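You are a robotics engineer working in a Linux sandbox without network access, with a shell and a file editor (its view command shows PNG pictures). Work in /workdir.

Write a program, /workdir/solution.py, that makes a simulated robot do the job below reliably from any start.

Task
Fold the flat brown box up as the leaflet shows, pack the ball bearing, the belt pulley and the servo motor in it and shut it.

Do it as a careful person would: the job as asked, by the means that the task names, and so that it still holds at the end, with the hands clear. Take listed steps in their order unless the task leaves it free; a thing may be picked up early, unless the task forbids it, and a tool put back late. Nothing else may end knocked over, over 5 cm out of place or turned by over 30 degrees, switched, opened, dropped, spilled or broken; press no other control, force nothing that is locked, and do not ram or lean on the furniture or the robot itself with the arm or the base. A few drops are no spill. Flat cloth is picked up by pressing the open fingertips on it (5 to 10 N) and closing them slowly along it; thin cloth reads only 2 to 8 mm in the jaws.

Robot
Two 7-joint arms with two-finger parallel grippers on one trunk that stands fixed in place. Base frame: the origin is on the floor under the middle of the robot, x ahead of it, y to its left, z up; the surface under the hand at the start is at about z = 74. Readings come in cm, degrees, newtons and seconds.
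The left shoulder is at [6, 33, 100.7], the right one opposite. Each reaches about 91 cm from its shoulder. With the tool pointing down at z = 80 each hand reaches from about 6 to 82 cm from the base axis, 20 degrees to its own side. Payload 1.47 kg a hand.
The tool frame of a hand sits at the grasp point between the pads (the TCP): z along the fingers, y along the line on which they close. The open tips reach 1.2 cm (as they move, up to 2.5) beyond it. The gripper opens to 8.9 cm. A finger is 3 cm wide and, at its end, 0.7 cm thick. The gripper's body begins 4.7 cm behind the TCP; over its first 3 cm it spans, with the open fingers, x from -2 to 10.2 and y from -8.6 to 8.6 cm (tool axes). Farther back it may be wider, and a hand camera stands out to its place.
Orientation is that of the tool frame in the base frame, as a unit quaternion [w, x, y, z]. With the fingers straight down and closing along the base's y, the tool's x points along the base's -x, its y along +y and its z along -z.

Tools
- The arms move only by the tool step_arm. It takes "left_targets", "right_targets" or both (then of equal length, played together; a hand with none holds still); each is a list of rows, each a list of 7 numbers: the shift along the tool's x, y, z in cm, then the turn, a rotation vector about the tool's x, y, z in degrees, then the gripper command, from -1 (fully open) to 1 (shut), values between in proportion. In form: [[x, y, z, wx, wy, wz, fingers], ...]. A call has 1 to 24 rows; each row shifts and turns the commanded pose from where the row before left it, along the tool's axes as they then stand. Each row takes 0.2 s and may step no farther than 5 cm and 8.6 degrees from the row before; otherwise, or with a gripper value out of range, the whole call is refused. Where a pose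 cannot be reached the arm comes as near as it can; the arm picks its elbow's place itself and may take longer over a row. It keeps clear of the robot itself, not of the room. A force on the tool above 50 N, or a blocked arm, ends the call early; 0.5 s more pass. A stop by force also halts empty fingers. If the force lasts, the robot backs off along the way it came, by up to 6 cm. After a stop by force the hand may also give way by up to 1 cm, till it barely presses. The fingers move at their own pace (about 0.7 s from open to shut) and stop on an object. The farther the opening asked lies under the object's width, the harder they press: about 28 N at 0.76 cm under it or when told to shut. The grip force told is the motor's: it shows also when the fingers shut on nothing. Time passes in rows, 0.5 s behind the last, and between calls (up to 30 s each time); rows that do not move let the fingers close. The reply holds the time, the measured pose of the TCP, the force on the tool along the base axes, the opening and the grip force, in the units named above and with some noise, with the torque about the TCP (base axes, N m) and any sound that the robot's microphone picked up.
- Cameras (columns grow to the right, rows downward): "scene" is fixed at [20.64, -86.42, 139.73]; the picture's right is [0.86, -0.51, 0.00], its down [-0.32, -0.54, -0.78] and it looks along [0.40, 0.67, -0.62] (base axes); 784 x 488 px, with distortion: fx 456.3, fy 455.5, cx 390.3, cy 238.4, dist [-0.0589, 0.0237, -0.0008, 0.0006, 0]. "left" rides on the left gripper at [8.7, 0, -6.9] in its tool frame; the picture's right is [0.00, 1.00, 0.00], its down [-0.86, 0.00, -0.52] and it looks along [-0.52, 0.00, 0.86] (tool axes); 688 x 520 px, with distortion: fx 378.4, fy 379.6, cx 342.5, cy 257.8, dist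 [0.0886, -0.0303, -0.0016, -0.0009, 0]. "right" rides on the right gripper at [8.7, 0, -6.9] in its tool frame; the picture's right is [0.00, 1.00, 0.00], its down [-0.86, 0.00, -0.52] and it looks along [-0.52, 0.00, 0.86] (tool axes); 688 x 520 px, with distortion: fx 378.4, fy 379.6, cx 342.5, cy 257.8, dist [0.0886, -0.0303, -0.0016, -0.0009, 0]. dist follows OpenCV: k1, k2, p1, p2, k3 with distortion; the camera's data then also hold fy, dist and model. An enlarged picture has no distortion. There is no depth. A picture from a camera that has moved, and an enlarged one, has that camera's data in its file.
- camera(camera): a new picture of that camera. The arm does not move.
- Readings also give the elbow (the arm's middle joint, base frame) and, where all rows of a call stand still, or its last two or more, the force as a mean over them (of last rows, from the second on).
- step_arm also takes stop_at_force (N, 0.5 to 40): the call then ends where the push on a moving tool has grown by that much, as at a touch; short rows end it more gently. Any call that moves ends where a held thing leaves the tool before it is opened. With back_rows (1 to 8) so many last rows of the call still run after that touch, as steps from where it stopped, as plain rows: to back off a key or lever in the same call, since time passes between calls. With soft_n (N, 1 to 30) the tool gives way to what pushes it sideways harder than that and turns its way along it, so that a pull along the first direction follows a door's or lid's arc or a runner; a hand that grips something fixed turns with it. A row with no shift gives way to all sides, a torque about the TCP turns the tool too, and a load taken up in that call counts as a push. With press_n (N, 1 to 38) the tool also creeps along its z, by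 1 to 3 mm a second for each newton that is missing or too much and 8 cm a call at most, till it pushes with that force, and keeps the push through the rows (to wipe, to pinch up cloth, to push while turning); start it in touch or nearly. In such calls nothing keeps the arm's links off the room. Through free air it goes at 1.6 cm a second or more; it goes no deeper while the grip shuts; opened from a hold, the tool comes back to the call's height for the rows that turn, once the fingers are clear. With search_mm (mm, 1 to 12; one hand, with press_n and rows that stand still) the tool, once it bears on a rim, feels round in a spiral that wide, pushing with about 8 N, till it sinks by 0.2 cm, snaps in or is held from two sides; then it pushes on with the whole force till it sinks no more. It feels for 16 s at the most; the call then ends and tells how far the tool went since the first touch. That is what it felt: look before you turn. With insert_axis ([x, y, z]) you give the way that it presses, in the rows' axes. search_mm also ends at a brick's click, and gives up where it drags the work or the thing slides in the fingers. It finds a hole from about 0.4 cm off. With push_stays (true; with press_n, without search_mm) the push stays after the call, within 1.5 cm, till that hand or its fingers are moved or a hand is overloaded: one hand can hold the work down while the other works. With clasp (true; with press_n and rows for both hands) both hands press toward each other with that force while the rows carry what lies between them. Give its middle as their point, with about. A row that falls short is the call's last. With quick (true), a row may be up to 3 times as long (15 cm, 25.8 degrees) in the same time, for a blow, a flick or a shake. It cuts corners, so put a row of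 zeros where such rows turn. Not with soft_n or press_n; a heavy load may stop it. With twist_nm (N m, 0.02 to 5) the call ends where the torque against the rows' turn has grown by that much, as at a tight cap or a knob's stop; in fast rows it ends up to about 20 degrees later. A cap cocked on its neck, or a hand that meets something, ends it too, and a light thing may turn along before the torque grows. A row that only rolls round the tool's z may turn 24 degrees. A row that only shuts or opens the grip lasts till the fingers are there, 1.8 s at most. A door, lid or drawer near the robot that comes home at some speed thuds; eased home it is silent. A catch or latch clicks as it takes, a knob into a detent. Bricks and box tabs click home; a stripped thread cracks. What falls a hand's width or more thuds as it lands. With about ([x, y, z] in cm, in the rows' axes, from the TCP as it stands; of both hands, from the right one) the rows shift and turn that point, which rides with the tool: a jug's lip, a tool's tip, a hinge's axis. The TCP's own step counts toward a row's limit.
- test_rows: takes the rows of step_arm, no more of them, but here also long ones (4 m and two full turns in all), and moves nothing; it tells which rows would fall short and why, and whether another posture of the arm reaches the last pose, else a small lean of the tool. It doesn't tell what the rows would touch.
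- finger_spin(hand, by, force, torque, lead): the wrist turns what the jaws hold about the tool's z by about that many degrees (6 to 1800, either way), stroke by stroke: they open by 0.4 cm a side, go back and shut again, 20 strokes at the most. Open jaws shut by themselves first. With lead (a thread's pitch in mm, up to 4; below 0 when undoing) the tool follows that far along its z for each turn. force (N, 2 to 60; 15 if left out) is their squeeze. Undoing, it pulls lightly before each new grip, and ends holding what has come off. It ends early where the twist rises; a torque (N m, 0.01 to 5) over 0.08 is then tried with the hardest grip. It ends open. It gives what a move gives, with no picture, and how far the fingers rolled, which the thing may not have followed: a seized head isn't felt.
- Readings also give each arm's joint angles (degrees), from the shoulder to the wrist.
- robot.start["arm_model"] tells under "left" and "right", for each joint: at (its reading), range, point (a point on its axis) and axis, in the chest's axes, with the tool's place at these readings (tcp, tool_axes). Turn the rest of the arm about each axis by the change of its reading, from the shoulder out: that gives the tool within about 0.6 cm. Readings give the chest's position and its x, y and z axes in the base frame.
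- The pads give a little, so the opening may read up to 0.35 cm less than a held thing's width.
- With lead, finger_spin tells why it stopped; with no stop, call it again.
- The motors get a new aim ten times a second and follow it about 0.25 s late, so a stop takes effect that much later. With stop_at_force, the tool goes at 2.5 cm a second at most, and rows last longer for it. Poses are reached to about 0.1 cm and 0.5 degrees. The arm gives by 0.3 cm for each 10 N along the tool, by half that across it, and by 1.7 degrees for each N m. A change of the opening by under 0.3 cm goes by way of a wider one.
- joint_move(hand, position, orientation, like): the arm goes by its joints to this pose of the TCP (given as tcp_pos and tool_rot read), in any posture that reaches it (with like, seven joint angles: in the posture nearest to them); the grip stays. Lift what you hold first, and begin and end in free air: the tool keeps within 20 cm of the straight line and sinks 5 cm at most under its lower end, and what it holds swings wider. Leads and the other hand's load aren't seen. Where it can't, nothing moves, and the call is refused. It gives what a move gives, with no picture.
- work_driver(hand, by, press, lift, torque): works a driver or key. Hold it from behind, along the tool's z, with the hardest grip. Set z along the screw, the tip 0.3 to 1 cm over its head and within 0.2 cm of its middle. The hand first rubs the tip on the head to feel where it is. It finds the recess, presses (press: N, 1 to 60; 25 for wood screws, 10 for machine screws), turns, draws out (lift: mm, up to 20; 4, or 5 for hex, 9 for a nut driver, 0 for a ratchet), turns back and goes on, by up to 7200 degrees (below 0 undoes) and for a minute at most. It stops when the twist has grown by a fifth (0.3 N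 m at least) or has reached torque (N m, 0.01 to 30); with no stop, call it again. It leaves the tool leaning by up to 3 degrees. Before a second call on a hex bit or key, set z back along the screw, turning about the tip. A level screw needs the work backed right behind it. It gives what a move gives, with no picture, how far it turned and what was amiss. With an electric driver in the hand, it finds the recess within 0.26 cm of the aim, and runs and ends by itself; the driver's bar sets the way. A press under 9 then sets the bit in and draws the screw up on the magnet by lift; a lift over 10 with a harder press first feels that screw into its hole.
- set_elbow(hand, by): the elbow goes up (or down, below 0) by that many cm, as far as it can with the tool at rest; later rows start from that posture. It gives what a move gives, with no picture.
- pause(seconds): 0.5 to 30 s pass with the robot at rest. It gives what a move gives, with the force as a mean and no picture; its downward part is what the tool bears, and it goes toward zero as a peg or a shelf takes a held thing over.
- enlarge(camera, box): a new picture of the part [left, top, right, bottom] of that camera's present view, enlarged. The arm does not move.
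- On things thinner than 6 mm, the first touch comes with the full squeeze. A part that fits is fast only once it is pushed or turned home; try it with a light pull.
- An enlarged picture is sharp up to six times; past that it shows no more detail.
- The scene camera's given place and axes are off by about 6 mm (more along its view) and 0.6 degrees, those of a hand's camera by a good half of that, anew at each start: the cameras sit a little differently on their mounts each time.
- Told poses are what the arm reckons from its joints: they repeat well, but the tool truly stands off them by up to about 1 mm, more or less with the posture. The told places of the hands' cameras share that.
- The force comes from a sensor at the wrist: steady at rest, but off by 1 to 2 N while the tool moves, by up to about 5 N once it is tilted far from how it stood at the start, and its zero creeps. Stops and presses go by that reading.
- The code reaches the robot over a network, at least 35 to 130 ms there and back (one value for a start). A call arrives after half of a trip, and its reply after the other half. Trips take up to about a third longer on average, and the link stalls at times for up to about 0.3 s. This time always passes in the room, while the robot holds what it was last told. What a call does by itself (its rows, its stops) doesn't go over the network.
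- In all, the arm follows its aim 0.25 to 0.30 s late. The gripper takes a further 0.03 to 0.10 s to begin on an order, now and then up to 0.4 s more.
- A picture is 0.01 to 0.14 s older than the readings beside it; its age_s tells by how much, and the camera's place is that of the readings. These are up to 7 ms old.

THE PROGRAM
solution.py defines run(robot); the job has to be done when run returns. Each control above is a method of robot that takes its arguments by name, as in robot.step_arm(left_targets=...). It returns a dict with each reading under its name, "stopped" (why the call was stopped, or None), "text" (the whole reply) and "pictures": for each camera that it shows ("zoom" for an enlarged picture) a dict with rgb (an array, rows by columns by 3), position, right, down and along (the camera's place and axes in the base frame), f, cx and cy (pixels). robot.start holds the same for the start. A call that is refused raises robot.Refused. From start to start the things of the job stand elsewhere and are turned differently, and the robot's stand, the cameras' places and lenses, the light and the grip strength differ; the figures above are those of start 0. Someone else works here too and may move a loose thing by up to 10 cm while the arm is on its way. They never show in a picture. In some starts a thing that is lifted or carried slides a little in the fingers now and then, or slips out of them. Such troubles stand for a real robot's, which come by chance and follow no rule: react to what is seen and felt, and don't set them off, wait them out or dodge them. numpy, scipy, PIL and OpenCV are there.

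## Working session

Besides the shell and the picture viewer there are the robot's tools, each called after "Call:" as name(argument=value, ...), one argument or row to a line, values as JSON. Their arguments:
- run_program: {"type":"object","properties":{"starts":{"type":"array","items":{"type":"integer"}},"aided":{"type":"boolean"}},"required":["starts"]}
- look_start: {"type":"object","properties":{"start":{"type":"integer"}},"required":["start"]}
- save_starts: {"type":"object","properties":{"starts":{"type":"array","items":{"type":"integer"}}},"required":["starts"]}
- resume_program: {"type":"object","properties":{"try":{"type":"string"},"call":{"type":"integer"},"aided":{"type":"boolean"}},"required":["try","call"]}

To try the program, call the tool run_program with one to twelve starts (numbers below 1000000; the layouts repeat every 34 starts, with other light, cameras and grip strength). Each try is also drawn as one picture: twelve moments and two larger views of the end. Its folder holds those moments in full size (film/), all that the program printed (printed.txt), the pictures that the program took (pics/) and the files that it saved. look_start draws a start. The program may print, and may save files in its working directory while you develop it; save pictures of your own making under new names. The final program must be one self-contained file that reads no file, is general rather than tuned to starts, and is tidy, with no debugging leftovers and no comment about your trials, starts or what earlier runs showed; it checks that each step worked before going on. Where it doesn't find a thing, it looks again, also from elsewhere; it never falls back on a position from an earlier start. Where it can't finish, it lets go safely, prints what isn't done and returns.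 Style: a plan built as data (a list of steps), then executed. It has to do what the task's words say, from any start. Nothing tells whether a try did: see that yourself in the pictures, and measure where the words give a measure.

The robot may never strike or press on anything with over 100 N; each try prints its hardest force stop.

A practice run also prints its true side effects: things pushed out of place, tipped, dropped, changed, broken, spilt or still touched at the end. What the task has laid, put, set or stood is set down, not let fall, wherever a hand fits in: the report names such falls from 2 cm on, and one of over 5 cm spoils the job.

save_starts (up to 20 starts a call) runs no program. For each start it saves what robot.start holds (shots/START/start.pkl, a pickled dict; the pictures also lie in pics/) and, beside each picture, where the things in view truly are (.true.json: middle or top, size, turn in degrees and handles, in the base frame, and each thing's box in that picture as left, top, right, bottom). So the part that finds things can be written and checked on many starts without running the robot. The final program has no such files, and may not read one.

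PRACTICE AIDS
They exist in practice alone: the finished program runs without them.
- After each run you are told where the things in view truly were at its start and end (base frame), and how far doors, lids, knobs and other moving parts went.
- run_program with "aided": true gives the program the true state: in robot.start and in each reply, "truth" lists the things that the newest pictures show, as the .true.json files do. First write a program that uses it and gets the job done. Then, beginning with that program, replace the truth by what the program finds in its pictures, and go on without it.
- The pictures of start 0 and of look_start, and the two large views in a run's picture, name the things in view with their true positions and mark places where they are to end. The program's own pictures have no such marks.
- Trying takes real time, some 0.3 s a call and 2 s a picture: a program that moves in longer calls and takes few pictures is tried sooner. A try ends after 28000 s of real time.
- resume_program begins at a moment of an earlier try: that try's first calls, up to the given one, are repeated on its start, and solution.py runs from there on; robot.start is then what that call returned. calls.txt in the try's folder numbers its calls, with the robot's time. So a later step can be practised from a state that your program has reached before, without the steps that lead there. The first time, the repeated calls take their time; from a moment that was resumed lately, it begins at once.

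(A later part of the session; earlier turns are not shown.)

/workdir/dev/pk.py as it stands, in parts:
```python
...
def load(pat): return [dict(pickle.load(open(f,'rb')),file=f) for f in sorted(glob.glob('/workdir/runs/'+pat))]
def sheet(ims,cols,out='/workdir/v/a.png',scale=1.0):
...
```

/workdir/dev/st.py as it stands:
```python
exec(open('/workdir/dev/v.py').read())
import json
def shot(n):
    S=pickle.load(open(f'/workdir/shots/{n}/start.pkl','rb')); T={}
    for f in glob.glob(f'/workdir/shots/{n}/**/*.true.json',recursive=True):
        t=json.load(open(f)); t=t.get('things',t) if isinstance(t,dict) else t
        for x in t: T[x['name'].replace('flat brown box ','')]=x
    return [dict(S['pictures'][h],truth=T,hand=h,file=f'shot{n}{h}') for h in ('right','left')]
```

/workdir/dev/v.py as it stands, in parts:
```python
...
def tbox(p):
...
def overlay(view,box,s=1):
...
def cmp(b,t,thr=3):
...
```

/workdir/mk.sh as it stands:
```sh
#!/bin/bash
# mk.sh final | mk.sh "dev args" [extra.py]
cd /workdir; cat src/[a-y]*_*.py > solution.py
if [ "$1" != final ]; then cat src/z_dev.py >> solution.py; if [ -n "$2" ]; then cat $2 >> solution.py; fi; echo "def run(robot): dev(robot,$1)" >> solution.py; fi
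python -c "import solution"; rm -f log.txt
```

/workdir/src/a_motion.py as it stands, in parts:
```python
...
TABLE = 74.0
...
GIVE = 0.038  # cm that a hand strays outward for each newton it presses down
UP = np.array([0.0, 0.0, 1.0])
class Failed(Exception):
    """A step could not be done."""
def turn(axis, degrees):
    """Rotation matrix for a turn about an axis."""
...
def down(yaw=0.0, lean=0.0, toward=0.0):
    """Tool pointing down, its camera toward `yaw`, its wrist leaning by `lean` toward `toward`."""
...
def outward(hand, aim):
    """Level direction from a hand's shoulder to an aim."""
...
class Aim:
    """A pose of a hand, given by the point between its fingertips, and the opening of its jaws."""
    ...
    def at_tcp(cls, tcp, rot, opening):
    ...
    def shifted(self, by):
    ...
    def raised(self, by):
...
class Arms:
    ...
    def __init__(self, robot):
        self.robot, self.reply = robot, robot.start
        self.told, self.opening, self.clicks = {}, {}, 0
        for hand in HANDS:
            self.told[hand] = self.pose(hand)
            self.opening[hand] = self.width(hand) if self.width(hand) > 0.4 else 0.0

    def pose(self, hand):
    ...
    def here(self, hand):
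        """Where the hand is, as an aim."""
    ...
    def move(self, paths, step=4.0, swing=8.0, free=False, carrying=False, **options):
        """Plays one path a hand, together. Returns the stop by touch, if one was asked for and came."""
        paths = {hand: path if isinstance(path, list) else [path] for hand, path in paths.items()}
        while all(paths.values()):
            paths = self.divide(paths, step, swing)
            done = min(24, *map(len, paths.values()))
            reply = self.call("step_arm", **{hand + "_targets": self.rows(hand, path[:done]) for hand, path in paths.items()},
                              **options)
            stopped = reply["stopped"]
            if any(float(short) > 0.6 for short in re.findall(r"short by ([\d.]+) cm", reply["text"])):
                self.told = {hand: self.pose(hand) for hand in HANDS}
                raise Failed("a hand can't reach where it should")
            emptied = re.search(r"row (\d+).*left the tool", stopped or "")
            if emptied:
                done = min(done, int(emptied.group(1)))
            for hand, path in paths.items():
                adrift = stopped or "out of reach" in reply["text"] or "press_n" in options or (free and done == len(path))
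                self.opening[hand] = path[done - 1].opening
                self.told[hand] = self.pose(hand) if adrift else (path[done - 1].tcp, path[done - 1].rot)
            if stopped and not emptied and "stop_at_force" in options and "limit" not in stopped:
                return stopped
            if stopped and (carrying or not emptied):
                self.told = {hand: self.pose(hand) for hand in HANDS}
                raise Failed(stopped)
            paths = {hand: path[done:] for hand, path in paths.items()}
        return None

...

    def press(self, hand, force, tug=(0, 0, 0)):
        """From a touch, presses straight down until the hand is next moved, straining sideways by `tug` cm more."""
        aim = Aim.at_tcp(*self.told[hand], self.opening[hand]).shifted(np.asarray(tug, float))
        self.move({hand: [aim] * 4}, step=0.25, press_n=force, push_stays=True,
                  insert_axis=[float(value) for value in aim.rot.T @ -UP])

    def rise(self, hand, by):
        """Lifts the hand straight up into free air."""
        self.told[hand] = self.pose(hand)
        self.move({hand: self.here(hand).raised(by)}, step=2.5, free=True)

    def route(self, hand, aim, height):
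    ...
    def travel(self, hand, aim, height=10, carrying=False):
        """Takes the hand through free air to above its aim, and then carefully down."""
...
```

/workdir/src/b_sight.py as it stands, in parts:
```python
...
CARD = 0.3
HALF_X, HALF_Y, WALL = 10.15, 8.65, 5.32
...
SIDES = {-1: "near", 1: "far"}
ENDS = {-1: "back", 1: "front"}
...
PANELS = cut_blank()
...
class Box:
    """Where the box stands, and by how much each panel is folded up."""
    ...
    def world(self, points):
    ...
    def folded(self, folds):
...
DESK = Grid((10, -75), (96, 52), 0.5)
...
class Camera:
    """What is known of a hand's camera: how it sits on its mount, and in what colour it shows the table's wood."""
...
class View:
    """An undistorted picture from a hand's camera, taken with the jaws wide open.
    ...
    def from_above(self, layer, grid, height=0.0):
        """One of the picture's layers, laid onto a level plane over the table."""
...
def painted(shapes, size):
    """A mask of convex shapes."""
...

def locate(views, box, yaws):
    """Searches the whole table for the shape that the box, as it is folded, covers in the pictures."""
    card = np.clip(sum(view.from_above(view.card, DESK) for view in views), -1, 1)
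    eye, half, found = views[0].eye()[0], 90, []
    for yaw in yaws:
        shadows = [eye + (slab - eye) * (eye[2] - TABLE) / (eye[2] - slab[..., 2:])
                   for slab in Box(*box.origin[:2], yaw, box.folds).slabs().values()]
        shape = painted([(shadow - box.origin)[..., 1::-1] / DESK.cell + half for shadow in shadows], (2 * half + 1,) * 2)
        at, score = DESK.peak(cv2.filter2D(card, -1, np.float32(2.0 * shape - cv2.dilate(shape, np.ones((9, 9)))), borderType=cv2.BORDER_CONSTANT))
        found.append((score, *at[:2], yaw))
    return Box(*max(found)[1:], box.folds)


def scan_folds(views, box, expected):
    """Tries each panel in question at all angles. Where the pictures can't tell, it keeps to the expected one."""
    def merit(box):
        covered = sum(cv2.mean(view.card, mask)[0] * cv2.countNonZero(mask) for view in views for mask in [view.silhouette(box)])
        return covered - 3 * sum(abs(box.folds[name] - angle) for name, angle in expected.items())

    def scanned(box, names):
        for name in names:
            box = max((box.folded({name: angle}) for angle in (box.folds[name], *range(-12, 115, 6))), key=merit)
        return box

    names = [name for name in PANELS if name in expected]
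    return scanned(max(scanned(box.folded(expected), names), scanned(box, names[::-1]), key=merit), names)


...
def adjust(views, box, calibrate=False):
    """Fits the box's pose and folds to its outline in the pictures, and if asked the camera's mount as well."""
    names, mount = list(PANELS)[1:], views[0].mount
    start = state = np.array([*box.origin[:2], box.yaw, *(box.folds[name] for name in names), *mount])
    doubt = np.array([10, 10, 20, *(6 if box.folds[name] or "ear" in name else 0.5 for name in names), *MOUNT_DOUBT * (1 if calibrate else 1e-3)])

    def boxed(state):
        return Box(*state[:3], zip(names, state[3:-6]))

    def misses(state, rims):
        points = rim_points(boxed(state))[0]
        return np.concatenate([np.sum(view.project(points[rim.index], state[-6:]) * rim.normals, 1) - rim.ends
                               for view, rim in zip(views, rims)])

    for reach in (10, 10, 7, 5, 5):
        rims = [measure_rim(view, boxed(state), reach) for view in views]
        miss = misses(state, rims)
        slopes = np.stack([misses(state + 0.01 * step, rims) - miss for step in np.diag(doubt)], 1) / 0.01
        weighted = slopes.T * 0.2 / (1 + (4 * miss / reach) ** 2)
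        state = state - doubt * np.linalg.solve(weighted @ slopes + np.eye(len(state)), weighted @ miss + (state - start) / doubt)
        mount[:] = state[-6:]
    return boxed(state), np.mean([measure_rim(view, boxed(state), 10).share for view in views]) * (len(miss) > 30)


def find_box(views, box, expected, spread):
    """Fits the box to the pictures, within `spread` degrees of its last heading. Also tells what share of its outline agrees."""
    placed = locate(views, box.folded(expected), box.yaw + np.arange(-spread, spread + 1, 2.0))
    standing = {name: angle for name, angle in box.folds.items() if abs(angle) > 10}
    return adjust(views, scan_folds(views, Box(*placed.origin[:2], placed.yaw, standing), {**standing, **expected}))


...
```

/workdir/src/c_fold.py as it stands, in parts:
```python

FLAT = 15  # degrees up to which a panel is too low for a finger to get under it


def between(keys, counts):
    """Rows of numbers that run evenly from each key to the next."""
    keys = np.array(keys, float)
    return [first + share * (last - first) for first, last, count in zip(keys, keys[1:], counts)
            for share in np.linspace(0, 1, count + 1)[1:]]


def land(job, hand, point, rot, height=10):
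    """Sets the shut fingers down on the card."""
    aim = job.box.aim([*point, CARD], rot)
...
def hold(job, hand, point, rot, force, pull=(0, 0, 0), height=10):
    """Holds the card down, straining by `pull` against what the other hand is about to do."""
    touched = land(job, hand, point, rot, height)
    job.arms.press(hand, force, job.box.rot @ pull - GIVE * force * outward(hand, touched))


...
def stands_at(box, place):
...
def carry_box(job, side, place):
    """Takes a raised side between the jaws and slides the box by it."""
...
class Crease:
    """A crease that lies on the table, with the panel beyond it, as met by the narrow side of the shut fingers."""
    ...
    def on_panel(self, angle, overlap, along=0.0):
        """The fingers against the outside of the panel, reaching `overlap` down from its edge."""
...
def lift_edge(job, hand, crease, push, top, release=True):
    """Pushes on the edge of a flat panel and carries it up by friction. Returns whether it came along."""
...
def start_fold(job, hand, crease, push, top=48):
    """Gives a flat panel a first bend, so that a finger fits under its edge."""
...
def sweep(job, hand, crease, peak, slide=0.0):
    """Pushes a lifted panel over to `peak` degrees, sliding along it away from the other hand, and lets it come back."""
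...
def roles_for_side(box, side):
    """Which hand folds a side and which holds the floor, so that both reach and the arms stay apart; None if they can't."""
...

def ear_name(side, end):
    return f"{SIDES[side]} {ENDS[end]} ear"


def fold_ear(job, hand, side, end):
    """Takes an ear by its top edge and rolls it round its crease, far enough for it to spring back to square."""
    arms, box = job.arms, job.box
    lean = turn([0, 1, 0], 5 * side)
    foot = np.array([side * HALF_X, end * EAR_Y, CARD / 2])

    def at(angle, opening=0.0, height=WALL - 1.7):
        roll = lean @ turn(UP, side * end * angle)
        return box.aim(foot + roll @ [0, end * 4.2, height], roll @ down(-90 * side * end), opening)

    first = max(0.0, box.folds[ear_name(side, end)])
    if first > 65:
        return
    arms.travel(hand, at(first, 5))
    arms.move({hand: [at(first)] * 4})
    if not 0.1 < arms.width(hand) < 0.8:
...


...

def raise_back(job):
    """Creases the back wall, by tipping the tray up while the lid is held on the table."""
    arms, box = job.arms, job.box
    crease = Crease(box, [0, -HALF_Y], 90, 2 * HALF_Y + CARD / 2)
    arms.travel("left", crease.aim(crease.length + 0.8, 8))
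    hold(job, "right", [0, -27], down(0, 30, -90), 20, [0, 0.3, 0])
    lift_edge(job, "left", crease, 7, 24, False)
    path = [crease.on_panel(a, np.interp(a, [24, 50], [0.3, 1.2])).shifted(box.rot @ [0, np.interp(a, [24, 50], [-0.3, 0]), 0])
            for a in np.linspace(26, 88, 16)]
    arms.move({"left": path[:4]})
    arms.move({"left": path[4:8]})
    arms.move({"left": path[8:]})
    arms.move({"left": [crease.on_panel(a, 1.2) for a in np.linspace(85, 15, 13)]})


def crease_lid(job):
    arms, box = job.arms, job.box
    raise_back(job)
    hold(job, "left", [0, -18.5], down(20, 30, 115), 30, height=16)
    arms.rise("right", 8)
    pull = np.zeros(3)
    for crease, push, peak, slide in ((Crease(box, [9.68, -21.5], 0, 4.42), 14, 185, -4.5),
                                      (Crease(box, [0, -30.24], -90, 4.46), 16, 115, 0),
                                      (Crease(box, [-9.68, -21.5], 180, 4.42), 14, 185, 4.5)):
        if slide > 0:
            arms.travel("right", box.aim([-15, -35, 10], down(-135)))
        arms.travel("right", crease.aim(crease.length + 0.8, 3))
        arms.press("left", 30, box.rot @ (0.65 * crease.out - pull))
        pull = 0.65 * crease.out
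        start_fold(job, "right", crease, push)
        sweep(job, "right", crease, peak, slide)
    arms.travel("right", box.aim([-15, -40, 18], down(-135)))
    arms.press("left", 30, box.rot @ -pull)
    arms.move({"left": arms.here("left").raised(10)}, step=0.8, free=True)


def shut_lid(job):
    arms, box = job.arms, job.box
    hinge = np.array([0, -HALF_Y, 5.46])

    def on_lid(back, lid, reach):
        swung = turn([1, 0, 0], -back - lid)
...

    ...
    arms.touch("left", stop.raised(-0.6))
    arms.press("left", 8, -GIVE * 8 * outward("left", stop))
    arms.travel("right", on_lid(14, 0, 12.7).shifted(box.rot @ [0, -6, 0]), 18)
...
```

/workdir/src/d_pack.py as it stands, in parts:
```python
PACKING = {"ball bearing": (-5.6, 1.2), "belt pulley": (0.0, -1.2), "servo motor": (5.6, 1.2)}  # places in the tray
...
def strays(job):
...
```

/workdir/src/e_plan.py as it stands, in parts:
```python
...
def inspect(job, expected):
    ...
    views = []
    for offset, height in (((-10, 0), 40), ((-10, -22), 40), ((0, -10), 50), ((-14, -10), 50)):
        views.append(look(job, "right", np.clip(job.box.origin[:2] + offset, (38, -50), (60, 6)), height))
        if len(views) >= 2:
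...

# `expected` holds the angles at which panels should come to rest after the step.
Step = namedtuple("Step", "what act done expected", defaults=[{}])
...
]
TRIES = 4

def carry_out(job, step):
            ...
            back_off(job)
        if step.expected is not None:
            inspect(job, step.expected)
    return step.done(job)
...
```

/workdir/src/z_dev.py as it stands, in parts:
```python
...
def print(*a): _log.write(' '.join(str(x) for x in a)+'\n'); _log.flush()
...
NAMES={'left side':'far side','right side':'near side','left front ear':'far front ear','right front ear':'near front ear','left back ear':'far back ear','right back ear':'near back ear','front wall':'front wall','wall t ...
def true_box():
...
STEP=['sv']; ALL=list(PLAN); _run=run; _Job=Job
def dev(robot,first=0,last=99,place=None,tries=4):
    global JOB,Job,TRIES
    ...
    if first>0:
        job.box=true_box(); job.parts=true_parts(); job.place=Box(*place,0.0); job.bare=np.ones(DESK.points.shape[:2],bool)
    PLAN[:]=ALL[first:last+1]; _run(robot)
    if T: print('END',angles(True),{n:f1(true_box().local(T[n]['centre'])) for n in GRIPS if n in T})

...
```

```bash
cd /workdir; awk '/^== 3/,/^== 4/' runs/064_start21/log.txt | cut -c1-190 | head -50; sed -n '53,57p' runs/064_start21/calls.txt | cut -c1-400; awk '/^== 11/,/^Trouble/' runs/064_start26/log.txt | cut -c1-190
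```

```text
== 3 fold up the near side 63.4
 33 mv R[0.02 -14.03 12.03] box[-0.0 -0.1 0.2]-0/0 
 34 mv L[-18.91 2.60 11.15] 
 35 mv L[-17.64 0.14 9.86] 
 36 touch L[-17.80 -0.10 3.05] 
 37 mv R[1.01 -2.57 9.96] 
 38 touch R[0.95 -2.41 1.29] 
 39 touch R[0.99 -2.44 0.36]F[0.0 0.6 1.6] box[0.1 -0.0 0.1]-0/0 
 40 press R[0.88 -2.50 0.29]F[9.1 3.3 32.3] box[-0.1 -0.1 0.1]-0/0 
 41 mv L[-17.77 0.04 2.98] 
 42 touch L[-17.72 -0.13 0.67] 
 43 touch L[-17.79 -0.04 0.03] 
 44 mv L[-17.73 0.05 0.17] 
 45 touch L[-16.98 0.02 0.12] 
 46 mv L[-16.96 -0.02 0.06]F[-12.7 3.0 3.9] 
 47 mv L[-16.94 -0.01 0.07]F[-16.9 4.4 5.9] 
 48 mv L[-16.92 -0.03 0.60]F[-13.2 2.0 -1.1] Sn=6
 49 mv L[-16.79 -0.03 1.27]F[-18.6 3.0 -0.6] Sn=13
 50 mv L[-16.41 -0.04 2.37]F[-22.1 5.1 4.2] box[-0.0 -0.1 0.1]-0/0 Sn=26
 51 mv L[-15.33 -0.07 3.93]F[-17.3 5.3 10.3] Sn=47
 52 mv L[-18.12 -0.05 0.27] Sn=19
 53 mv L[-8.28 4.91 2.70]F[-11.7 1.4 9.9] Sn=145 Efn=-20 Ebn=-20
 54 mv L[-14.09 5.06 10.72] Sn=73 Efn=-7 Ebn=-7
 55 mv R[0.71 -2.50 0.40]F[-0.9 0.5 4.3] box[-0.2 -0.1 0.1]-0/0  STOP stopped in row 2 (right hand): the force on the tool passed its limit at 50 N (the readings are from after the
time: 118.8
left_tcp_pos: [53.78, -6.38, 87.17]
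left_tool_rot: [-0.001, 0.156, 0.988, 0.0]
left_wrist_force: [-0.2, 0.3, -0.1]
left_wrist_torque: [-0.05, -0.04, -0.01]
left_width: 0.0
left_finger_force: 20.5
left_joint angles: [24.0, 35.6, 20.3, 85.4, -13.3, 61.4, -150.7]
left_elbow: [24.51, 22.7, 121.6]
right_tcp_pos: [64.82, -18.73, 76.65]
right_tool_rot: [-0.18, 0.928, -0.319, 0.075]
right_wrist_force: [-0.7, 0.8, 4.3]
right_wrist_torque: [-0.15, 0.19, 0.0]
right_width: 0.0
right_finger_force: 0.0
right_joint angles: [2.4, 34.3, 10.5, 112.1, 26.2, 17.8, 24.3]
right_elbow: [26.69, -31.19, 122.01]
right joints allow a turn about the tool's z of: [170.0, -260.0]
chest position: [-0.02, 0.0, 100.7]
chest axes: [[1.0, 0.0, 0.0001], [0.0, 1.0, -0.0001], [-0.0001, 0.0001, 1.0]]
stops so far: 1, the hardest at 50 N
stopped in row 2 (right hand): the force on the tool passed its limit at 50 N (the readings are from after the stop); the commanded pose is now the measured one
Trouble in 'fold up the near side': stopped in row 2 (right hand): the force on the tool passed its limit at 50 N (the readings are from after the stop); the commanded pose is now the measur
 56 mv L[-13.97 5.02 14.05] 
 57 mv R[0.80 -2.39 13.94] box[-0.1 -0.1 0.1]-0/0 
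 58 mv L[-23.26 8.68 20.02] R[-7.74 -7.70 19.97] 
53 115.7 s step_arm
54 118.0 s step_arm
55 118.8 s step_arm
56 120.8 s step_arm
57 124.9 s step_arm
== 11 raise the back wall and fold the lid's wings and flap 522.5
230 mv L[-0.06 11.16 9.89] box[-0.0 0.0 0.2]-0/0 
231 touch L[0.03 11.14 8.00] 
232 mv R[0.07 -27.01 10.03]F[-0.5 1.5 -0.5] 
233 touch R[0.03 -27.11 1.33]F[-0.4 1.6 -0.2] 
234 touch R[0.07 -26.98 0.62]F[-0.4 1.8 0.6] 
235 press R[0.06 -26.99 0.43]F[4.2 -0.2 19.4] 
236 mv L[-0.03 11.12 3.00] 
237 touch L[0.05 11.02 0.63] 
238 touch L[-0.04 11.10 -0.01] 
239 mv L[0.06 11.12 0.06] 
240 touch L[0.12 10.37 0.10]F[0.0 1.9 -0.4] 
241 mv L[-0.06 10.32 -0.01]F[-2.0 5.5 1.7] Efn=91
242 mv L[-0.05 10.32 -0.01]F[-2.3 6.4 2.0] 
243 mv L[-0.08 9.98 3.39]F[-0.3 5.4 -0.3] box[-0.0 -0.1 2.0]-0/10 Efn=90 WT=81 IW=98 LID=4
244 mv L[-0.06 9.09 6.77]F[-1.4 10.4 1.9] box[-0.0 -0.6 3.8]-0/21 LID=7
245 mv L[0.11 7.42 10.18]F[-3.0 14.1 5.6] box[0.1 -1.5 5.7]-0/32 Sf=89 Sn=88 LID=10
246 mv L[0.28 3.40 13.58]F[-0.2 7.8 6.7] R[-0.02 -27.32 0.43]F[2.1 -4.1 19.8] box[0.5 -3.6 6.9]-1/51 Sf=88 WT=80 IW=100 LID=0
247 mv L[0.03 -6.52 17.38]F[-1.0 1.9 11.1] box[0.3 -8.5 8.8]-1/87 
248 mv L[-0.04 9.82 3.28] box[0.5 -1.3 4.2]-1/28 Sf=89 Sn=89
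249 mv L[-0.04 -18.54 16.10] Ebf=82 Ebn=82 BW=28
250 touch L[-0.04 -18.55 1.23] 
251 touch L[0.02 -18.57 0.56] 
252 press L[-0.01 -18.54 0.37]F[-0.2 0.7 28.0] 
253 mv L[-0.01 -18.55 0.37]F[-1.2 2.1 30.3] R[-0.62 -26.70 7.28]F[-0.3 1.7 -0.1] 
254 mv R[16.41 -21.52 10.00] 
255 touch R[16.42 -21.39 2.97] 
256 press L[-0.00 -18.58 0.36]F[-9.1 6.0 31.9] 
257 mv R[16.46 -21.58 2.88] 
258 touch R[16.34 -21.52 0.61] 
259 touch R[16.45 -21.46 0.10] 
260 mv R[16.31 -21.44 0.17] 
261 touch R[15.76 -21.52 0.26]F[1.7 -0.7 -0.2] Wf=1
262 mv R[15.78 -21.49 0.13]F[8.5 -0.5 2.8] Wf=0
263 mv R[15.76 -21.49 0.17]F[15.7 -0.1 -0.4] Wf=1
264 mv R[15.70 -21.50 0.85]F[17.6 -0.1 -1.0] Wf=10
265 mv R[15.48 -21.50 1.63]F[15.0 0.3 -0.5] Wf=20
266 mv R[15.14 -21.49 2.46]F[14.1 0.4 2.0] Wf=31
267 mv R[14.59 -21.50 3.17]F[13.5 0.4 5.7] Wf=43
268 mv R[16.85 -21.47 0.17] Wf=18
269 mv L[0.03 -18.64 0.37]F[-7.8 4.0 30.4] R[8.21 -25.93 0.74]F[-2.2 1.3 10.9] Wf=172
270 mv R[13.53 -26.07 9.81] Wf=91
271 mv R[0.07 -36.95 10.06] 
272 touch R[-0.09 -37.07 2.94] box[0.6 -1.3 4.2]-1/28 
273 press L[0.05 -18.63 0.38]F[-3.6 11.6 30.8] 
274 mv R[-0.00 -36.98 3.08] 
275 touch R[-0.06 -37.08 0.53] 
276 touch R[0.05 -37.00 0.08] 
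277 mv R[0.01 -37.01 0.18] 
278 touch R[0.00 -36.61 0.16] 
279 mv R[-0.02 -36.59 0.11]F[-1.3 -9.2 2.1] BW=27
280 mv R[-0.02 -36.58 0.12]F[-0.9 -14.9 1.6] 
281 mv R[0.01 -36.52 0.70]F[0.0 -15.7 -0.6] FL=8
282 mv R[0.00 -36.38 1.38]F[-0.3 -17.5 0.0] FL=17
283 mv R[0.01 -36.10 2.10]F[-0.9 -17.4 3.4] FL=27
284 mv R[0.01 -35.66 2.87]F[-2.8 -18.0 8.1] FL=38
285 mv R[-0.03 -37.72 0.37] FL=15
286 mv R[0.12 -31.00 3.25]F[0.5 -4.0 0.8] FL=112
287 mv R[0.06 -33.51 10.14] FL=56
288 mv R[-15.07 -34.98 9.97] 
289 mv L[0.12 -18.74 0.40]F[-2.6 9.5 29.9] R[-15.83 -27.28 10.02] box[0.6 -1.4 4.2]-1/28 
290 mv R[-16.47 -21.51 10.01] IW=99
291 touch R[-16.41 -21.53 3.03] 
292 press L[0.07 -18.70 0.59]F[8.7 -4.1 27.9] box[0.5 -1.3 4.1]-1/27  STOP stopped in row 7 (left hand): the arm was blocked (hand on something outside)
Trouble in 'raise the back wall and fold the lid's wings and flap': stopped in row 7 (left hand): the arm was blocked (hand on something outside); the commanded pose is now the measured one
```

```bash
cd /workdir; python - <<'E'
def sub(f,a,b,n=1):
    s=open(f).read(); assert a in s,(f,a); open(f,'w').write(s.replace(a,b) if n==0 else s.replace(a,b,n))
f='/workdir/src/a_motion.py'
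sub(f,'''    def press(self, hand, force, tug=(0, 0, 0)):
        """From a touch, presses straight down until the hand is next moved, straining sideways by `tug` cm more."""
        aim = Aim.at_tcp(*self.told[hand], self.opening[hand]).shifted(np.asarray(tug, float))
        self.move({hand: [aim] * 4}, step=0.25, press_n=force, push_stays=True,
                  insert_axis=[float(value) for value in aim.rot.T @ -UP])

    def rise(self, hand, by):
        """Lifts the hand straight up into free air."""
        self.told[hand] = self.pose(hand)
        self.move({hand: self.here(hand).raised(by)}, step=2.5, free=True)
''','''    def press(self, hand, force, pull=(0, 0, 0), tries=2):
        """From a touch, presses straight down until the hand is next moved, straining sideways by `pull` cm."""
        aim = Aim.at_tcp(*self.told[hand], self.opening[hand])
        strain = pull - GIVE * force * outward(hand, aim)
        try:
            self.move({hand: [aim.shifted(strain - self.strain.get(hand, 0))] * 4}, step=0.25, press_n=force, push_stays=True,
                      insert_axis=[float(value) for value in aim.rot.T @ -UP])
            self.strain[hand] = strain
        except Failed as trouble:
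            if tries == 1 or "blocked" not in str(trouble):
                raise
            self.press(hand, force, pull, tries - 1)

    def rise(self, hand, by, step=2.5):
        """Lifts the hand straight up into free air, easing off first if it presses."""
        if hand in self.strain:
            self.press(hand, 6)
        self.told[hand] = self.pose(hand)
        self.move({hand: self.here(hand).raised(by)}, step=step, free=True)
''')
sub(f,'self.told, self.opening, self.clicks = {}, {}, 0','self.told, self.opening, self.strain, self.clicks = {}, {}, {}, 0')
sub(f,'''        while all(paths.values()):
''','''        self.strain = {hand: strain for hand, strain in self.strain.items() if hand not in paths}
        while all(paths.values()):
''')
f='/workdir/src/c_fold.py'
sub(f,'''    touched = land(job, hand, point, rot, height)
    job.arms.press(hand, force, job.box.rot @ pull - GIVE * force * outward(hand, touched))
''','''    land(job, hand, point, rot, height)
    job.arms.press(hand, force, job.box.rot @ pull)
''')
sub(f,'arms.press("left", 8, -GIVE * 8 * outward("left", stop))','arms.press("left", 8)')
s=open(f).read()
a=s.index('def raise_back'); b=s.index('def shut_lid')
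s=s[:a]+'''def raise_back(job):
    """Creases the back wall, by tipping the tray up while the right hand holds the lid on the table."""
    arms, box = job.arms, job.box
    crease = Crease(box, [0, -HALF_Y], 90, 2 * HALF_Y + CARD / 2)
    arms.travel("left", crease.aim(crease.length + 0.8, 8))
    hold(job, "right", [0, -27], down(0, 30, -90), 20, [0, 0.3, 0])
    if not lift_edge(job, "left", crease, 7, 24, release=False):
        raise Failed("the tray didn't come up")
    up = [crease.on_panel(a, np.interp(a, [24, 50], [0.3, 1.2])).shifted(box.rot @ [0, np.interp(a, [24, 50], [-0.3, 0]), 0])
          for a in np.linspace(26, 88, 16)]
    arms.move({"left": up + up[-1:] * 2})
    arms.move({"left": [crease.on_panel(a, 1.2) for a in np.linspace(85, 15, 13)]})


# For each panel on the lid: its crease's middle, the way out from it and its length; how hard to push, how far to fold and slide.
LID_PANELS = {"far wing": (([9.68, -21.5], 0, 4.42), 14, 185, -4.5),
              "flap": (([0, -30.24], -90, 4.46), 16, 115, 0),
              "near wing": (([-9.68, -21.5], 180, 4.42), 14, 185, 4.5)}


def crease_lid(job):
    arms, box = job.arms, job.box
    aside = box.aim([-15, -38, 12], down(-135))
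    if not stands(box, "back wall"):
        raise_back(job)
    hold(job, "left", [0, -18.5], down(20, 30, 115), 30, height=16)
    arms.rise("right", 8)
    for name, (place, push, peak, slide) in LID_PANELS.items():
        if not stands(box, name):
            crease = Crease(box, *place)
            if name == "near wing":
                arms.travel("right", aside)
            arms.travel("right", crease.aim(crease.length + 0.8, 3))
            arms.press("left", 30, box.rot @ crease.out * 0.65)
            if box.folds[name] < FLAT:
                start_fold(job, "right", crease, push)
            sweep(job, "right", crease, peak, slide)
            arms.press("left", 30)
    arms.travel("right", aside.raised(6))
    arms.rise("left", 10, step=0.8)


def level_tray(job):
    """The lid can just balance the tipped-up tray; a stroke along the front wall's way brings that down."""
    job.arms.travel("left", job.box.aim([0, 3.9, 16], down(90)), 16)
    job.arms.move({"left": [job.box.aim(point, down(90)) for point in ([0, 3.9, 13], [0, 6.2, 9.5], [0, 7.5, 7.5])]},
                  step=0.6, free=True, stop_at_force=8)


'''+s[b:]
s=s.replace('''

FLAT = 15  # degrees up to which a panel is too low for a finger to get under it

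''','''

FLAT = 15  # degrees up to which a panel is too low for a finger to get under it
# The angle at which each panel comes to rest once it has been folded, and the least that will do.
FOLDED = {"near side": (73, 58), "far side": (73, 58), **{name: (80, 62) for name in PANELS if "ear" in name.split()},
          "front wall": (43, 32), "back wall": (26, 12), "near wing": (90, 72), "far wing": (90, 72), "flap": (55, 35)}


def stands(box, name):
    return box.folds[name] >= FOLDED[name][1]

''')
s=s.replace('''    first = max(0.0, box.folds[ear_name(side, end)])
    if first > 65:
        return
''','''    if stands(box, name):
        return
    first = max(0.0, box.folds[name])
''').replace('''def ear_name(side, end):
    return f"{SIDES[side]} {ENDS[end]} ear"


''','').replace('''    arms, box = job.arms, job.box
    lean = turn([0, 1, 0], 5 * side)''','''    arms, box, name = job.arms, job.box, f"{SIDES[side]} {ENDS[end]} ear"
    lean = turn([0, 1, 0], 5 * side)''')
open(f,'w').write(s)
sub('/workdir/src/b_sight.py','''*(6 if box.folds[name] or "ear" in name else 0.5 for name in names)''','''*(6 if box.folds[name] else 1 for name in names)''')
f='/workdir/src/e_plan.py'
s=open(f).read()
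a=s.index('# `expected` holds'); b=s.index('TRIES = 4')
s=s[:a]+'''def nothing(job):
    pass


def lid_place(job):
    return Box(*job.place.world([0, 11, 0])[:2], 0.0)


def locked(job):
    return job.box.folds["front wall"] > 82 and job.box.folds["wall top"] + job.box.folds["inner wall"] > 150


def shut(job):
    return job.box.folds["back wall"] > 82 and abs(job.box.folds["back wall"] + job.box.folds["lid"] - 180) < 5


# `expected` holds the angles at which panels should come to rest, and is None where the step does its own looking.
Step = namedtuple("Step", "what act done expected settle", defaults=[{}, nothing])


def folding(what, act, names, settle=nothing):
    return Step(what, act, lambda job: all(stands(job.box, name) for name in names), {name: FOLDED[name][0] for name in names}, settle)


PLAN = [
    Step("find the blank and the parts", survey, lambda job: job.box is not None, None),
    Step("move the parts out of the way", make_room, lambda job: not strays(job)),
    Step("draw the blank within reach", drag_blank, lambda job: roles_for_side(job.box, -1) is not None),
    folding("fold up the near side", partial(fold_side, side=-1), ["near side"]),
    Step("slide the blank to the work place", lambda job: carry_box(job, -1, job.place), lambda job: stands_at(job.box, job.place)),
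    Step("calibrate the camera", calibrate, lambda job: job.cameras["right"].calibrated, None),
    folding("fold up the far side", partial(fold_side, side=1), ["far side"]),
    folding("turn the ears in", fold_ears, [f"{side} {end} ear" for side in SIDES.values() for end in ENDS.values()]),
    Step("lift the front", lift_front, lambda job: stands(job.box, "front wall"), {"front wall": 43, "wall top": 18, "inner wall": 6}),
    Step("roll the front wall over the ears and lock it", roll_front, locked,
         {"front wall": 90, "wall top": 80, "inner wall": 100, "near side": 89, "far side": 89}),
    Step("slide the tray to the left", lambda job: carry_box(job, 1, lid_place(job)), lambda job: stands_at(job.box, lid_place(job))),
    folding("raise the back wall and fold the lid's wings and flap", crease_lid, ["back wall", *LID_PANELS], level_tray),
    *(Step(f"pack the {name}", partial(pack, name=name), partial(packed, name=name)) for name in PACKING),
    Step("shut the lid", shut_lid, shut, {"back wall": 90, "lid": 90, "flap": 90}),
]
'''+s[b:]
s=s.replace('''        if step.expected is not None:
''','''        step.settle(job)
        if step.expected is not None:
''')
open(f,'w').write(s)
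sub('/workdir/src/z_dev.py','''job.bare=np.ones(DESK.points.shape[:2],bool)''','''job.bare=np.ones(DESK.points.shape[:2],bool)
        if os.path.exists('/workdir/dev/cams.pkl'): pass
        for h,m in zip(('right',),(mount,)): job.cameras[h].mount[:]=m; job.cameras[h].calibrated=True''')
sub('/workdir/src/z_dev.py','''        if os.path.exists('/workdir/dev/cams.pkl'): pass
''','')
sub('/workdir/src/z_dev.py','tries=4):','tries=4,mount=(0,)*6):')
E
./mk.sh "11,99,(51,-17),2,(-0.22,0.20,0.47,0.12,-0.07,0.01)"; grep -n -B3 '^== 11' runs/064_start26/log.txt | cut -c1-100; sed -n '226,231p' runs/064_start26/calls.txt
```

```text
227-226 jm R[-7.58 0.01 29.45] q[38,-16,3,126,-15,56,48] w8.89 
228-228 jm R[-7.53 -22.02 29.46] q[8,-36,1,142,-3,54,10] w8.89 
229-see 2 1.00 d[ 0.03 -0.01]  0.16 Eff=83/90 Efn=83/90 Ebn=85/80 
230:== 11 raise the back wall and fold the lid's wings and flap 522.5
226 520.5 s joint_move
227 520.7 s camera
228 522.5 s joint_move
229 522.6 s camera
230 528.5 s step_arm
231 530.0 s step_arm
```

Call:
resume_program(
  try="064_start26",
  call=228,
  aided=true,
)

```text
start 26: the program ran to its end; ended at 762 s after 102 calls; force stops 0; side effects: none; picture: runs/065_start26/film.png
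truly, at the start (base frame, cm): flat brown box middle [63.7, -32.7, 74.1], turned 155.0 degrees; ball bearing middle [50.5, 3.6, 74.9], turned -140.0 degrees; flat brown box inside top [63.7, -32.9, 74.3], turned 155.0 degrees; belt pulley middle [61.3, 9.5, 74.9], turned -146.0 degrees; servo motor middle [73.6, -0.1, 74.9], turned 69.0 degrees; flat brown box right side middle [52.1, -27.3, 74.1], turned to 0.0 degrees (shut 90.0, open 0.0); flat brown box right back ear middle [47.4, -37.5, 74.1], turned to 0.0 degrees (shut 90.0, open 0.0); flat brown box right front ear middle [56.9, -17.1, 74.1], turned to -0.0 degrees (shut 90.0, open 0.0); flat brown box right lid wing middle [43.6, -48.1, 74.1], turned to 0.0 degrees (shut 90.0, open 0.0); flat brown box back wall middle [59.0, -43.0, 74.1], turned to -0.0 degrees (shut 90.0, open 0.0); flat brown box front wall middle [68.5, -22.5, 74.1], turned to -0.0 degrees (shut 90.0, open 0.0); flat brown box lid middle [54.4, -52.8, 74.1], turned to 0.0 degrees (shut 90.0, open 0.0); flat brown box wall top middle [69.8, -19.8, 74.1], turned to -0.0 degrees (shut 90.0, open 0.0); flat brown box inner wall middle [71.1, -17.1, 74.1], turned to -0.0 degrees (shut 90.0, open 0.0); flat brown box left side middle [75.4, -38.2, 74.1], turned to 0.0 degrees (shut 90.0, open 0.0); flat brown box left back ear middle [70.6, -48.3, 74.1], turned to 0.0 degrees (shut 90.0, open 0.0)
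truly, at the end (base frame, cm): flat brown box middle [51.5, -6.2, 74.1], turned 179.0 degrees; ball bearing middle [50.4, 13.4, 74.9], turned -139.0 degrees; flat brown box inside top [51.5, -6.4, 74.3], turned 179.0 degrees; belt pulley middle [68.7, 13.5, 74.9], turned -146.0 degrees; servo motor middle [58.0, 15.6, 74.9], turned 69.0 degrees; flat brown box right front ear middle [44.4, 2.3, 76.9], turned to 89.9 degrees (shut 90.0, open 0.0); flat brown box right lid wing middle [41.4, -26.2, 82.0], turned to 90.7 degrees (shut 90.0, open 0.0); flat brown box wall top middle [51.7, 2.1, 79.5], turned to 78.5 degrees (shut 90.0, open 0.0); flat brown box lid flap middle [50.9, -34.6, 85.9], turned to 55.0 degrees (shut 90.0, open 0.0); flat brown box front wall middle [51.7, 2.4, 76.8], turned to 89.6 degrees (shut 90.0, open 0.0); flat brown box inner wall middle [51.7, 1.7, 77.0], turned to 100.6 degrees (shut 90.0, open 0.0); flat brown box lid middle [51.0, -27.0, 80.0], turned to 1.1 degrees (shut 90.0, open 0.0); flat brown box right side middle [41.3, -6.0, 76.8], turned to 88.6 degrees (shut 90.0, open 0.0)
truly, parts that move: flat brown box right side turns from 90 (shut) to 0 (open) degrees: 0 at the start, 0 to 144.3 on the way, 88.6 at the end; flat brown box right back ear turns from 90 (shut) to 0 (open) degrees: 0 at the start, -19.6 to 152.1 on the way, 81.4 at the end; flat brown box right front ear turns from 90 (shut) to 0 (open) degrees: -0 at the start, -19.7 to 151.4 on the way, 89.9 at the end; flat brown box right lid wing turns from 90 (shut) to 0 (open) degrees: 0 at the start, -0.3 to 172 on the way, 90.7 at the end; flat brown box back wall turns from 90 (shut) to 0 (open) degrees: -0 at the start, -1.6 to 29 on the way, 25.3 at the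 end; flat brown box front wall turns from 90 (shut) to 0 (open) degrees: -0 at the start, -0.1 to 93.1 on the way, 89.6 at the end; flat brown box lid turns from 90 (shut) to 0 (open) degrees: 0 at the start, -0.2 to 7.3 on the way, 1.1 at the end; flat brown box wall top turns from 90 (shut) to 0 (open) degrees: -0 at the start, -0 to 98.3 on the way, 78.5 at the end
```

```bash
cd /workdir; ./sm 065; ./lg 065 | cut -c1-170 | awk '/^== 11/,/^== 12/' | tail -48
```

```text
--- 065_start26
[11] 
 64 press L[0.03 -18.51 0.55]F[7.5 -2.8 28.5] STOP stopped in row 6 (left hand): the arm was blocked (hand on something outside)
see 2 0.36 d[ 3.72 3.79] -10.82 Sf=0/89 Sn=-0/89 Efn=108/90 Ebn=-12/81 FW=114/90 BW=15/25 Wf=54/91 FL=5/55 ; see 3 0.57 d[ 1.05 1.61] -4.67 Sf=0/89 Sn=0/89 Eff=114/90 Efn=108/90 Ebf=90/81 Ebn=96/81 FW=114/90 BW=18/25 Wf=85/91 Wn=97/91 FL=37/55 ; see 4 0.48 d[ 1.82 1.42] -6.92 Sf=-0/89 Sn=-0/89 Eff=114/90 Efn=114/90 Ebf=90/81 FW=119/90 Wn=102/91 FL=31/55 ; 
Giving up: the box can't be made out
Not done: raise the back wall and fold the lid's wings and flap; pack the ball bearing; pack the belt pulley; pack the servo motor; shut the lid
END Sf=89 Sn=89 Eff=90 Efn=90 Ebf=81 Ebn=81 FW=90 WT=78 IW=101 BW=25 LID=1 Wf=91 Wn=91 FL=55 {'ball bearing': '[-1.4 19.6 0.9]', 'belt pulley': '[16.9 20.0 0.9]', 'servo motor': '[6.1 21.9 0.9]'}
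 33 mv R[15.88 -21.51 0.14]F[15.4 0.3 -0.3] 
 34 mv R[15.82 -21.52 0.83]F[15.4 0.5 -1.4] Wf=10
 35 mv R[15.58 -21.52 1.63]F[15.3 0.6 0.2] Wf=21
 36 mv R[15.26 -21.51 2.40]F[14.3 0.5 2.5] Wf=31
 37 mv R[14.71 -21.50 3.12]F[13.6 0.6 5.8] Wf=43
 38 mv R[16.99 -21.56 0.24] Wf=18
 39 mv L[0.05 -18.49 0.36]F[-6.1 3.7 29.5] R[8.32 -25.88 0.74]F[-4.0 1.6 12.9] Wf=172
 40 mv R[13.73 -25.82 9.71] Wf=91
 41 press L[0.06 -18.49 0.37]F[0.6 1.0 29.0] 
 44 press L[0.06 -18.50 0.36]F[-3.0 11.2 32.2] 
 49 touch R[-0.02 -36.67 0.18] FL=1
 50 mv R[0.04 -36.65 0.10]F[-0.5 -8.3 2.1] FL=0
 51 mv R[0.02 -36.64 0.12]F[1.4 -15.5 0.7] 
 52 mv R[0.01 -36.58 0.71]F[2.2 -16.2 -0.7] FL=8
 53 mv R[0.02 -36.43 1.44]F[1.4 -16.7 0.1] box[0.7 -1.5 4.3]-1/29 FL=18
 54 mv R[0.01 -36.14 2.16]F[-0.6 -18.2 3.9] FL=28
 55 mv R[0.02 -35.73 2.82]F[-2.5 -18.1 7.8] FL=38
 56 mv R[0.01 -37.77 0.33] FL=15
 57 mv R[0.09 -31.12 3.32]F[0.3 -3.5 1.5] box[0.6 -1.5 4.3]-1/29 FL=111
 58 mv R[-0.01 -33.74 10.15] FL=55
 59 press L[0.11 -18.56 0.37]F[0.2 0.9 29.0] 
 64 press L[0.03 -18.51 0.55]F[7.5 -2.8 28.5]  STOP row 6 (left hand): the arm was blocked (hand on something outside)
 65 press L[0.06 -18.53 0.41]F[7.6 -1.8 28.6] 
 73 mv R[-15.51 -21.54 -0.43]F[-10.8 -2.0 -0.2] 
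 74 mv R[-15.51 -21.53 -0.43]F[-14.9 -4.4 -0.2] 
 75 mv R[-15.47 -21.54 0.20]F[-14.7 -3.9 -1.5] Wn=8
 76 mv R[-15.31 -21.52 0.96]F[-15.9 -3.0 -1.0] Wn=18
 77 mv R[-14.99 -21.53 1.81]F[-19.0 -4.2 3.9] Wn=29
 78 mv R[-14.15 -21.47 2.68]F[-12.0 -1.4 5.1] Wn=47
 79 mv R[-16.63 -21.52 0.40] Wn=20
 80 mv R[-7.85 -25.88 0.64]F[-7.8 -0.3 15.3] Wn=172
 81 mv R[-13.26 -25.92 9.80] Wn=91
 82 press L[0.04 -18.51 0.40]F[-2.0 3.2 31.1] box[0.6 -1.5 4.4]-1/29 
 84 mv R[-14.96 -38.04 18.01] box[0.6 -1.5 4.3]-1/29 
 85 press L[0.06 -18.56 0.46]F[-2.8 2.9 8.3] box[0.6 -1.5 4.4]-1/29 
 86 mv L[0.00 -18.47 9.90] box[0.6 -0.3 0.1]-1/0 Ebf=81 Ebn=81 BW=25 LID=1
 90 jm L[-6.89 31.96 24.02] q[12,-17,-1,130,0,67,11] w8.89 
 92 jm R[-7.52 0.02 29.47] q[40,-16,2,126,-15,56,49] w8.89 
 94 jm R[-7.53 -22.04 29.43] q[8,-36,1,143,-3,54,10] w8.89 
see 2 0.36 d[ 3.72  3.79] -10.82 Sf=0/89 Sn=-0/89 Efn=108/90 Ebn=-12/81 FW=114/90 BW=15/25 Wf=54/91 FL=5/55 
 96 jm R[4.48 -10.00 39.48] q[22,-6,0,101,-8,67,24] w8.89 
see 3 0.57 d[ 1.05  1.61] -4.67 Sf=0/89 Sn=0/89 Eff=114/90 Efn=108/90 Ebf=90/81 Ebn=96/81 FW=114/90 BW=18/25 Wf=85/91 Wn=97/91 FL=37/55 
 98 jm R[-8.46 -10.00 39.42] q[30,-28,1,120,-10,71,32] w8.89 
see 4 0.48 d[ 1.82  1.42] -6.92 Sf=-0/89 Sn=-0/89 Eff=114/90 Efn=114/90 Ebf=90/81 FW=119/90 Wn=102/91 FL=31/55 
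Giving up: the box can't be made out
102 mv L[-16.65 33.80 29.99] w8.89 R[-17.45 -14.21 45.40] w8.89 
Not done: raise the back wall and fold the lid's wings and flap; pack the ball bearing; pack the belt pulley; pack the servo motor; shut the lid
END Sf=89 Sn=89 Eff=90 Efn=90 Ebf=81 Ebn=81 FW=90 WT=78 IW=101 BW=25 LID=1 Wf=91 Wn=91 FL=55 {'ball bearing': '[-1.4 19.6 0.9]', 'belt pulley': '[16.9 20.0 0.9]', 'servo 
```

```bash
cd /workdir; python - <<'E'
def sub(f,a,b,n=1):
    s=open(f).read(); assert a in s,(f,a); open(f,'w').write(s.replace(a,b) if n==0 else s.replace(a,b,n))
f='/workdir/src/c_fold.py'
s=open(f).read()
a=s.index('LID_PANELS = '); b=s.index('def level_tray')
s=s[:a]+'''LID_PANELS = {"near wing": (([-9.68, -21.5], 180, 4.42), 14, 185, 4.5),
              "flap": (([0, -30.24], -90, 4.46), 16, 115, 0),
              "far wing": (([9.68, -21.5], 0, 4.42), 14, 185, -4.5)}


def crease_lid(job):
    arms, box = job.arms, job.box
    if not stands(box, "back wall"):
        raise_back(job)
    land(job, "left", [0, -18.5], down(20, 30, 115), 16)
    arms.rise("right", 8)
    for name, (place, push, peak, slide) in LID_PANELS.items():
        if not stands(box, name):
            crease = Crease(box, *place)
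            round_holder = [box.aim([-15, -38, 12], down(0))] if name == "near wing" else []
            for aim in round_holder + [crease.aim(crease.length + 0.8, 3)]:
                arms.travel("right", aim)
            arms.press("left", 30, box.rot @ crease.out * 0.65)
            if box.folds[name] < FLAT:
                start_fold(job, "right", crease, push)
            sweep(job, "right", crease, peak, slide)
            arms.press("left", 30)
            for aim in round_holder:
                arms.travel("right", aim)
    arms.rise("right", 10)
    arms.rise("left", 10, step=0.8)


'''+s[b:]
open(f,'w').write(s)
sub('/workdir/src/z_dev.py','job.box=true_box(); ','''job.box=true_box().folded({k:v for st in ALL[:first] for k,v in (st.expected or {}).items()}).folded({n:T[k]['now'] for k,n in NAMES.items() if k in T}); ''')
E
cat > dev/t7.py <<'E'
exec(open('/workdir/dev/st.py').read())
import time
P=load(sys.argv[1]); cam=Camera(); View(load(sys.argv[2])[0],cam); cam.mount[:]=P[0]['mount']
V=[View(p,cam) for p in P[:2]]; t=tbox(P[-1])
e={'back wall':26,'near wing':90,'far wing':90,'flap':55}
prev=Box(*t.origin[:2]+0.5,t.yaw+1,{**t.folds,**{k:0 for k in e},'far side':89,'near side':89,'front wall':90,'wall top':80,'inner wall':100,'lid':0,'near back ear':80,'far back ear':80,'near front ear':84,'far front ear':84})
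t0=time.time(); b,s=find_box(V,prev,e,44); print(s,cmp(b,t),time.time()-t0)
sheet([overlay(v,b) for v in V],2)
E
python dev/t7.py '065_start26/*.pkl' '064_start26/01*.pkl'; ./mk.sh "11,99,(51,-17),2,(0.02,0.17,0.30,0.05,-0.21,-0.04)"; grep -B3 '^== 11' runs/064_start0/log.txt | cut -c1-60
```

```text
0.8692410789076898 d[ 0.12  1.34] -0.23 Sf=67/89 Eff=108/90 Efn=114/90 Ebf=54/81 Ebn=16/81 FW=114/90 BW=19/25 Wn=87/91 FL=46/55 2.6122188568115234
232 jm R[-7.55 0.02 29.43] q[37,-16,4,125,-14,56,48] w8.84 
234 jm R[-7.55 -22.00 29.42] q[8,-36,1,143,-3,54,11] w8.84 
see 2 1.00 d[ 0.02 -0.02] -0.17 Efn=83/90 Ebf=70/79 
== 11 raise the back wall and fold the lid's wings and flap 
```

View /workdir/v/a.png

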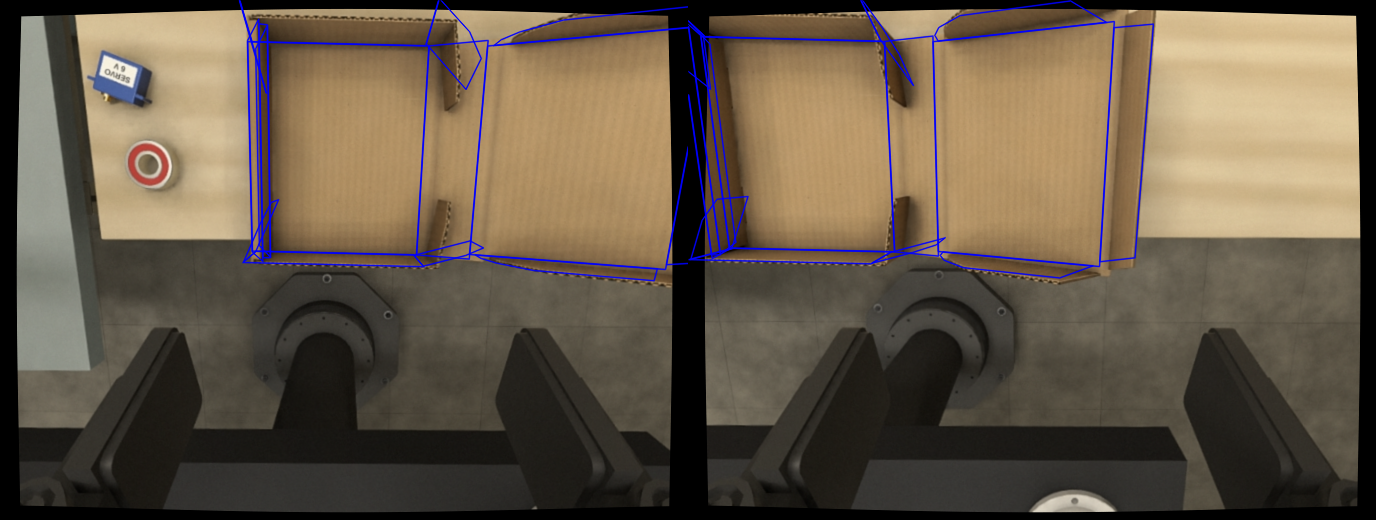

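```bash
cd /workdir; python - <<'E'
def sub(f,a,b,n=1):
    s=open(f).read(); assert a in s,(f,a); open(f,'w').write(s.replace(a,b) if n==0 else s.replace(a,b,n))
f='/workdir/src/b_sight.py'
s=open(f).read()
a=s.index('def locate'); b=s.index('def scan_folds')
s=s[:a]+'''def locate(views, box, yaws):
    """Searches the whole table for the shape that the box, as it is folded, covers in the pictures."""
    cards, half = [view.from_above(view.card, DESK) for view in views], 100

    def agreement(view, card, slabs):
        eye = view.eye()[0]
        shadows = [eye + (slab - eye) * (eye[2] - TABLE) / (eye[2] - slab[..., 2:]) for slab in slabs]
        shape = painted([(shadow - box.origin)[..., 1::-1] / DESK.cell + half for shadow in shadows], (2 * half + 1,) * 2)
        return cv2.filter2D(card, -1, np.float32(2.0 * shape - cv2.dilate(shape, np.ones((9, 9)))), borderType=cv2.BORDER_CONSTANT)

    found = []
    for yaw in yaws:
        slabs = Box(*box.origin[:2], yaw, box.folds).slabs().values()
        at, score = DESK.peak(sum(agreement(view, card, slabs) for view, card in zip(views, cards)))
        found.append((score, *at[:2], yaw))
    return Box(*max(found)[1:], box.folds)


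'''+s[b:]
open(f,'w').write(s)
sub(f,'''    placed = locate(views, box.folded(expected), box.yaw + np.arange(-spread, spread + 1, 2.0))
    standing = {name: angle for name, angle in box.folds.items() if abs(angle) > 10}
''','''    standing = {name: angle for name, angle in box.folds.items() if abs(angle) > 10}
    placed, _ = adjust(views, locate(views, box.folded(expected), box.yaw + np.arange(-spread, spread + 1, 2.0)))
''')
sub('/workdir/src/e_plan.py','(((-10, 0), 40), ((-10, -22), 40), ((0, -10), 50), ((-14, -10), 50))','(((-7, -3), 46), ((-7, -21), 46), ((0, -10), 52), ((-12, 6), 52))')
sub('/workdir/src/e_plan.py','(38, -50), (60, 6)','(40, -50), (58, 6)')
E
python dev/t7.py '065_start26/*.pkl' '064_start26/01*.pkl'; ./mk.sh "11,99,(51,-17),2,(0.02,0.17,0.30,0.05,-0.21,-0.04)"
```

```text
1.0 d[ 0.10  0.01] -0.45 Eff=84/90 Efn=84/90 2.631554365158081
```

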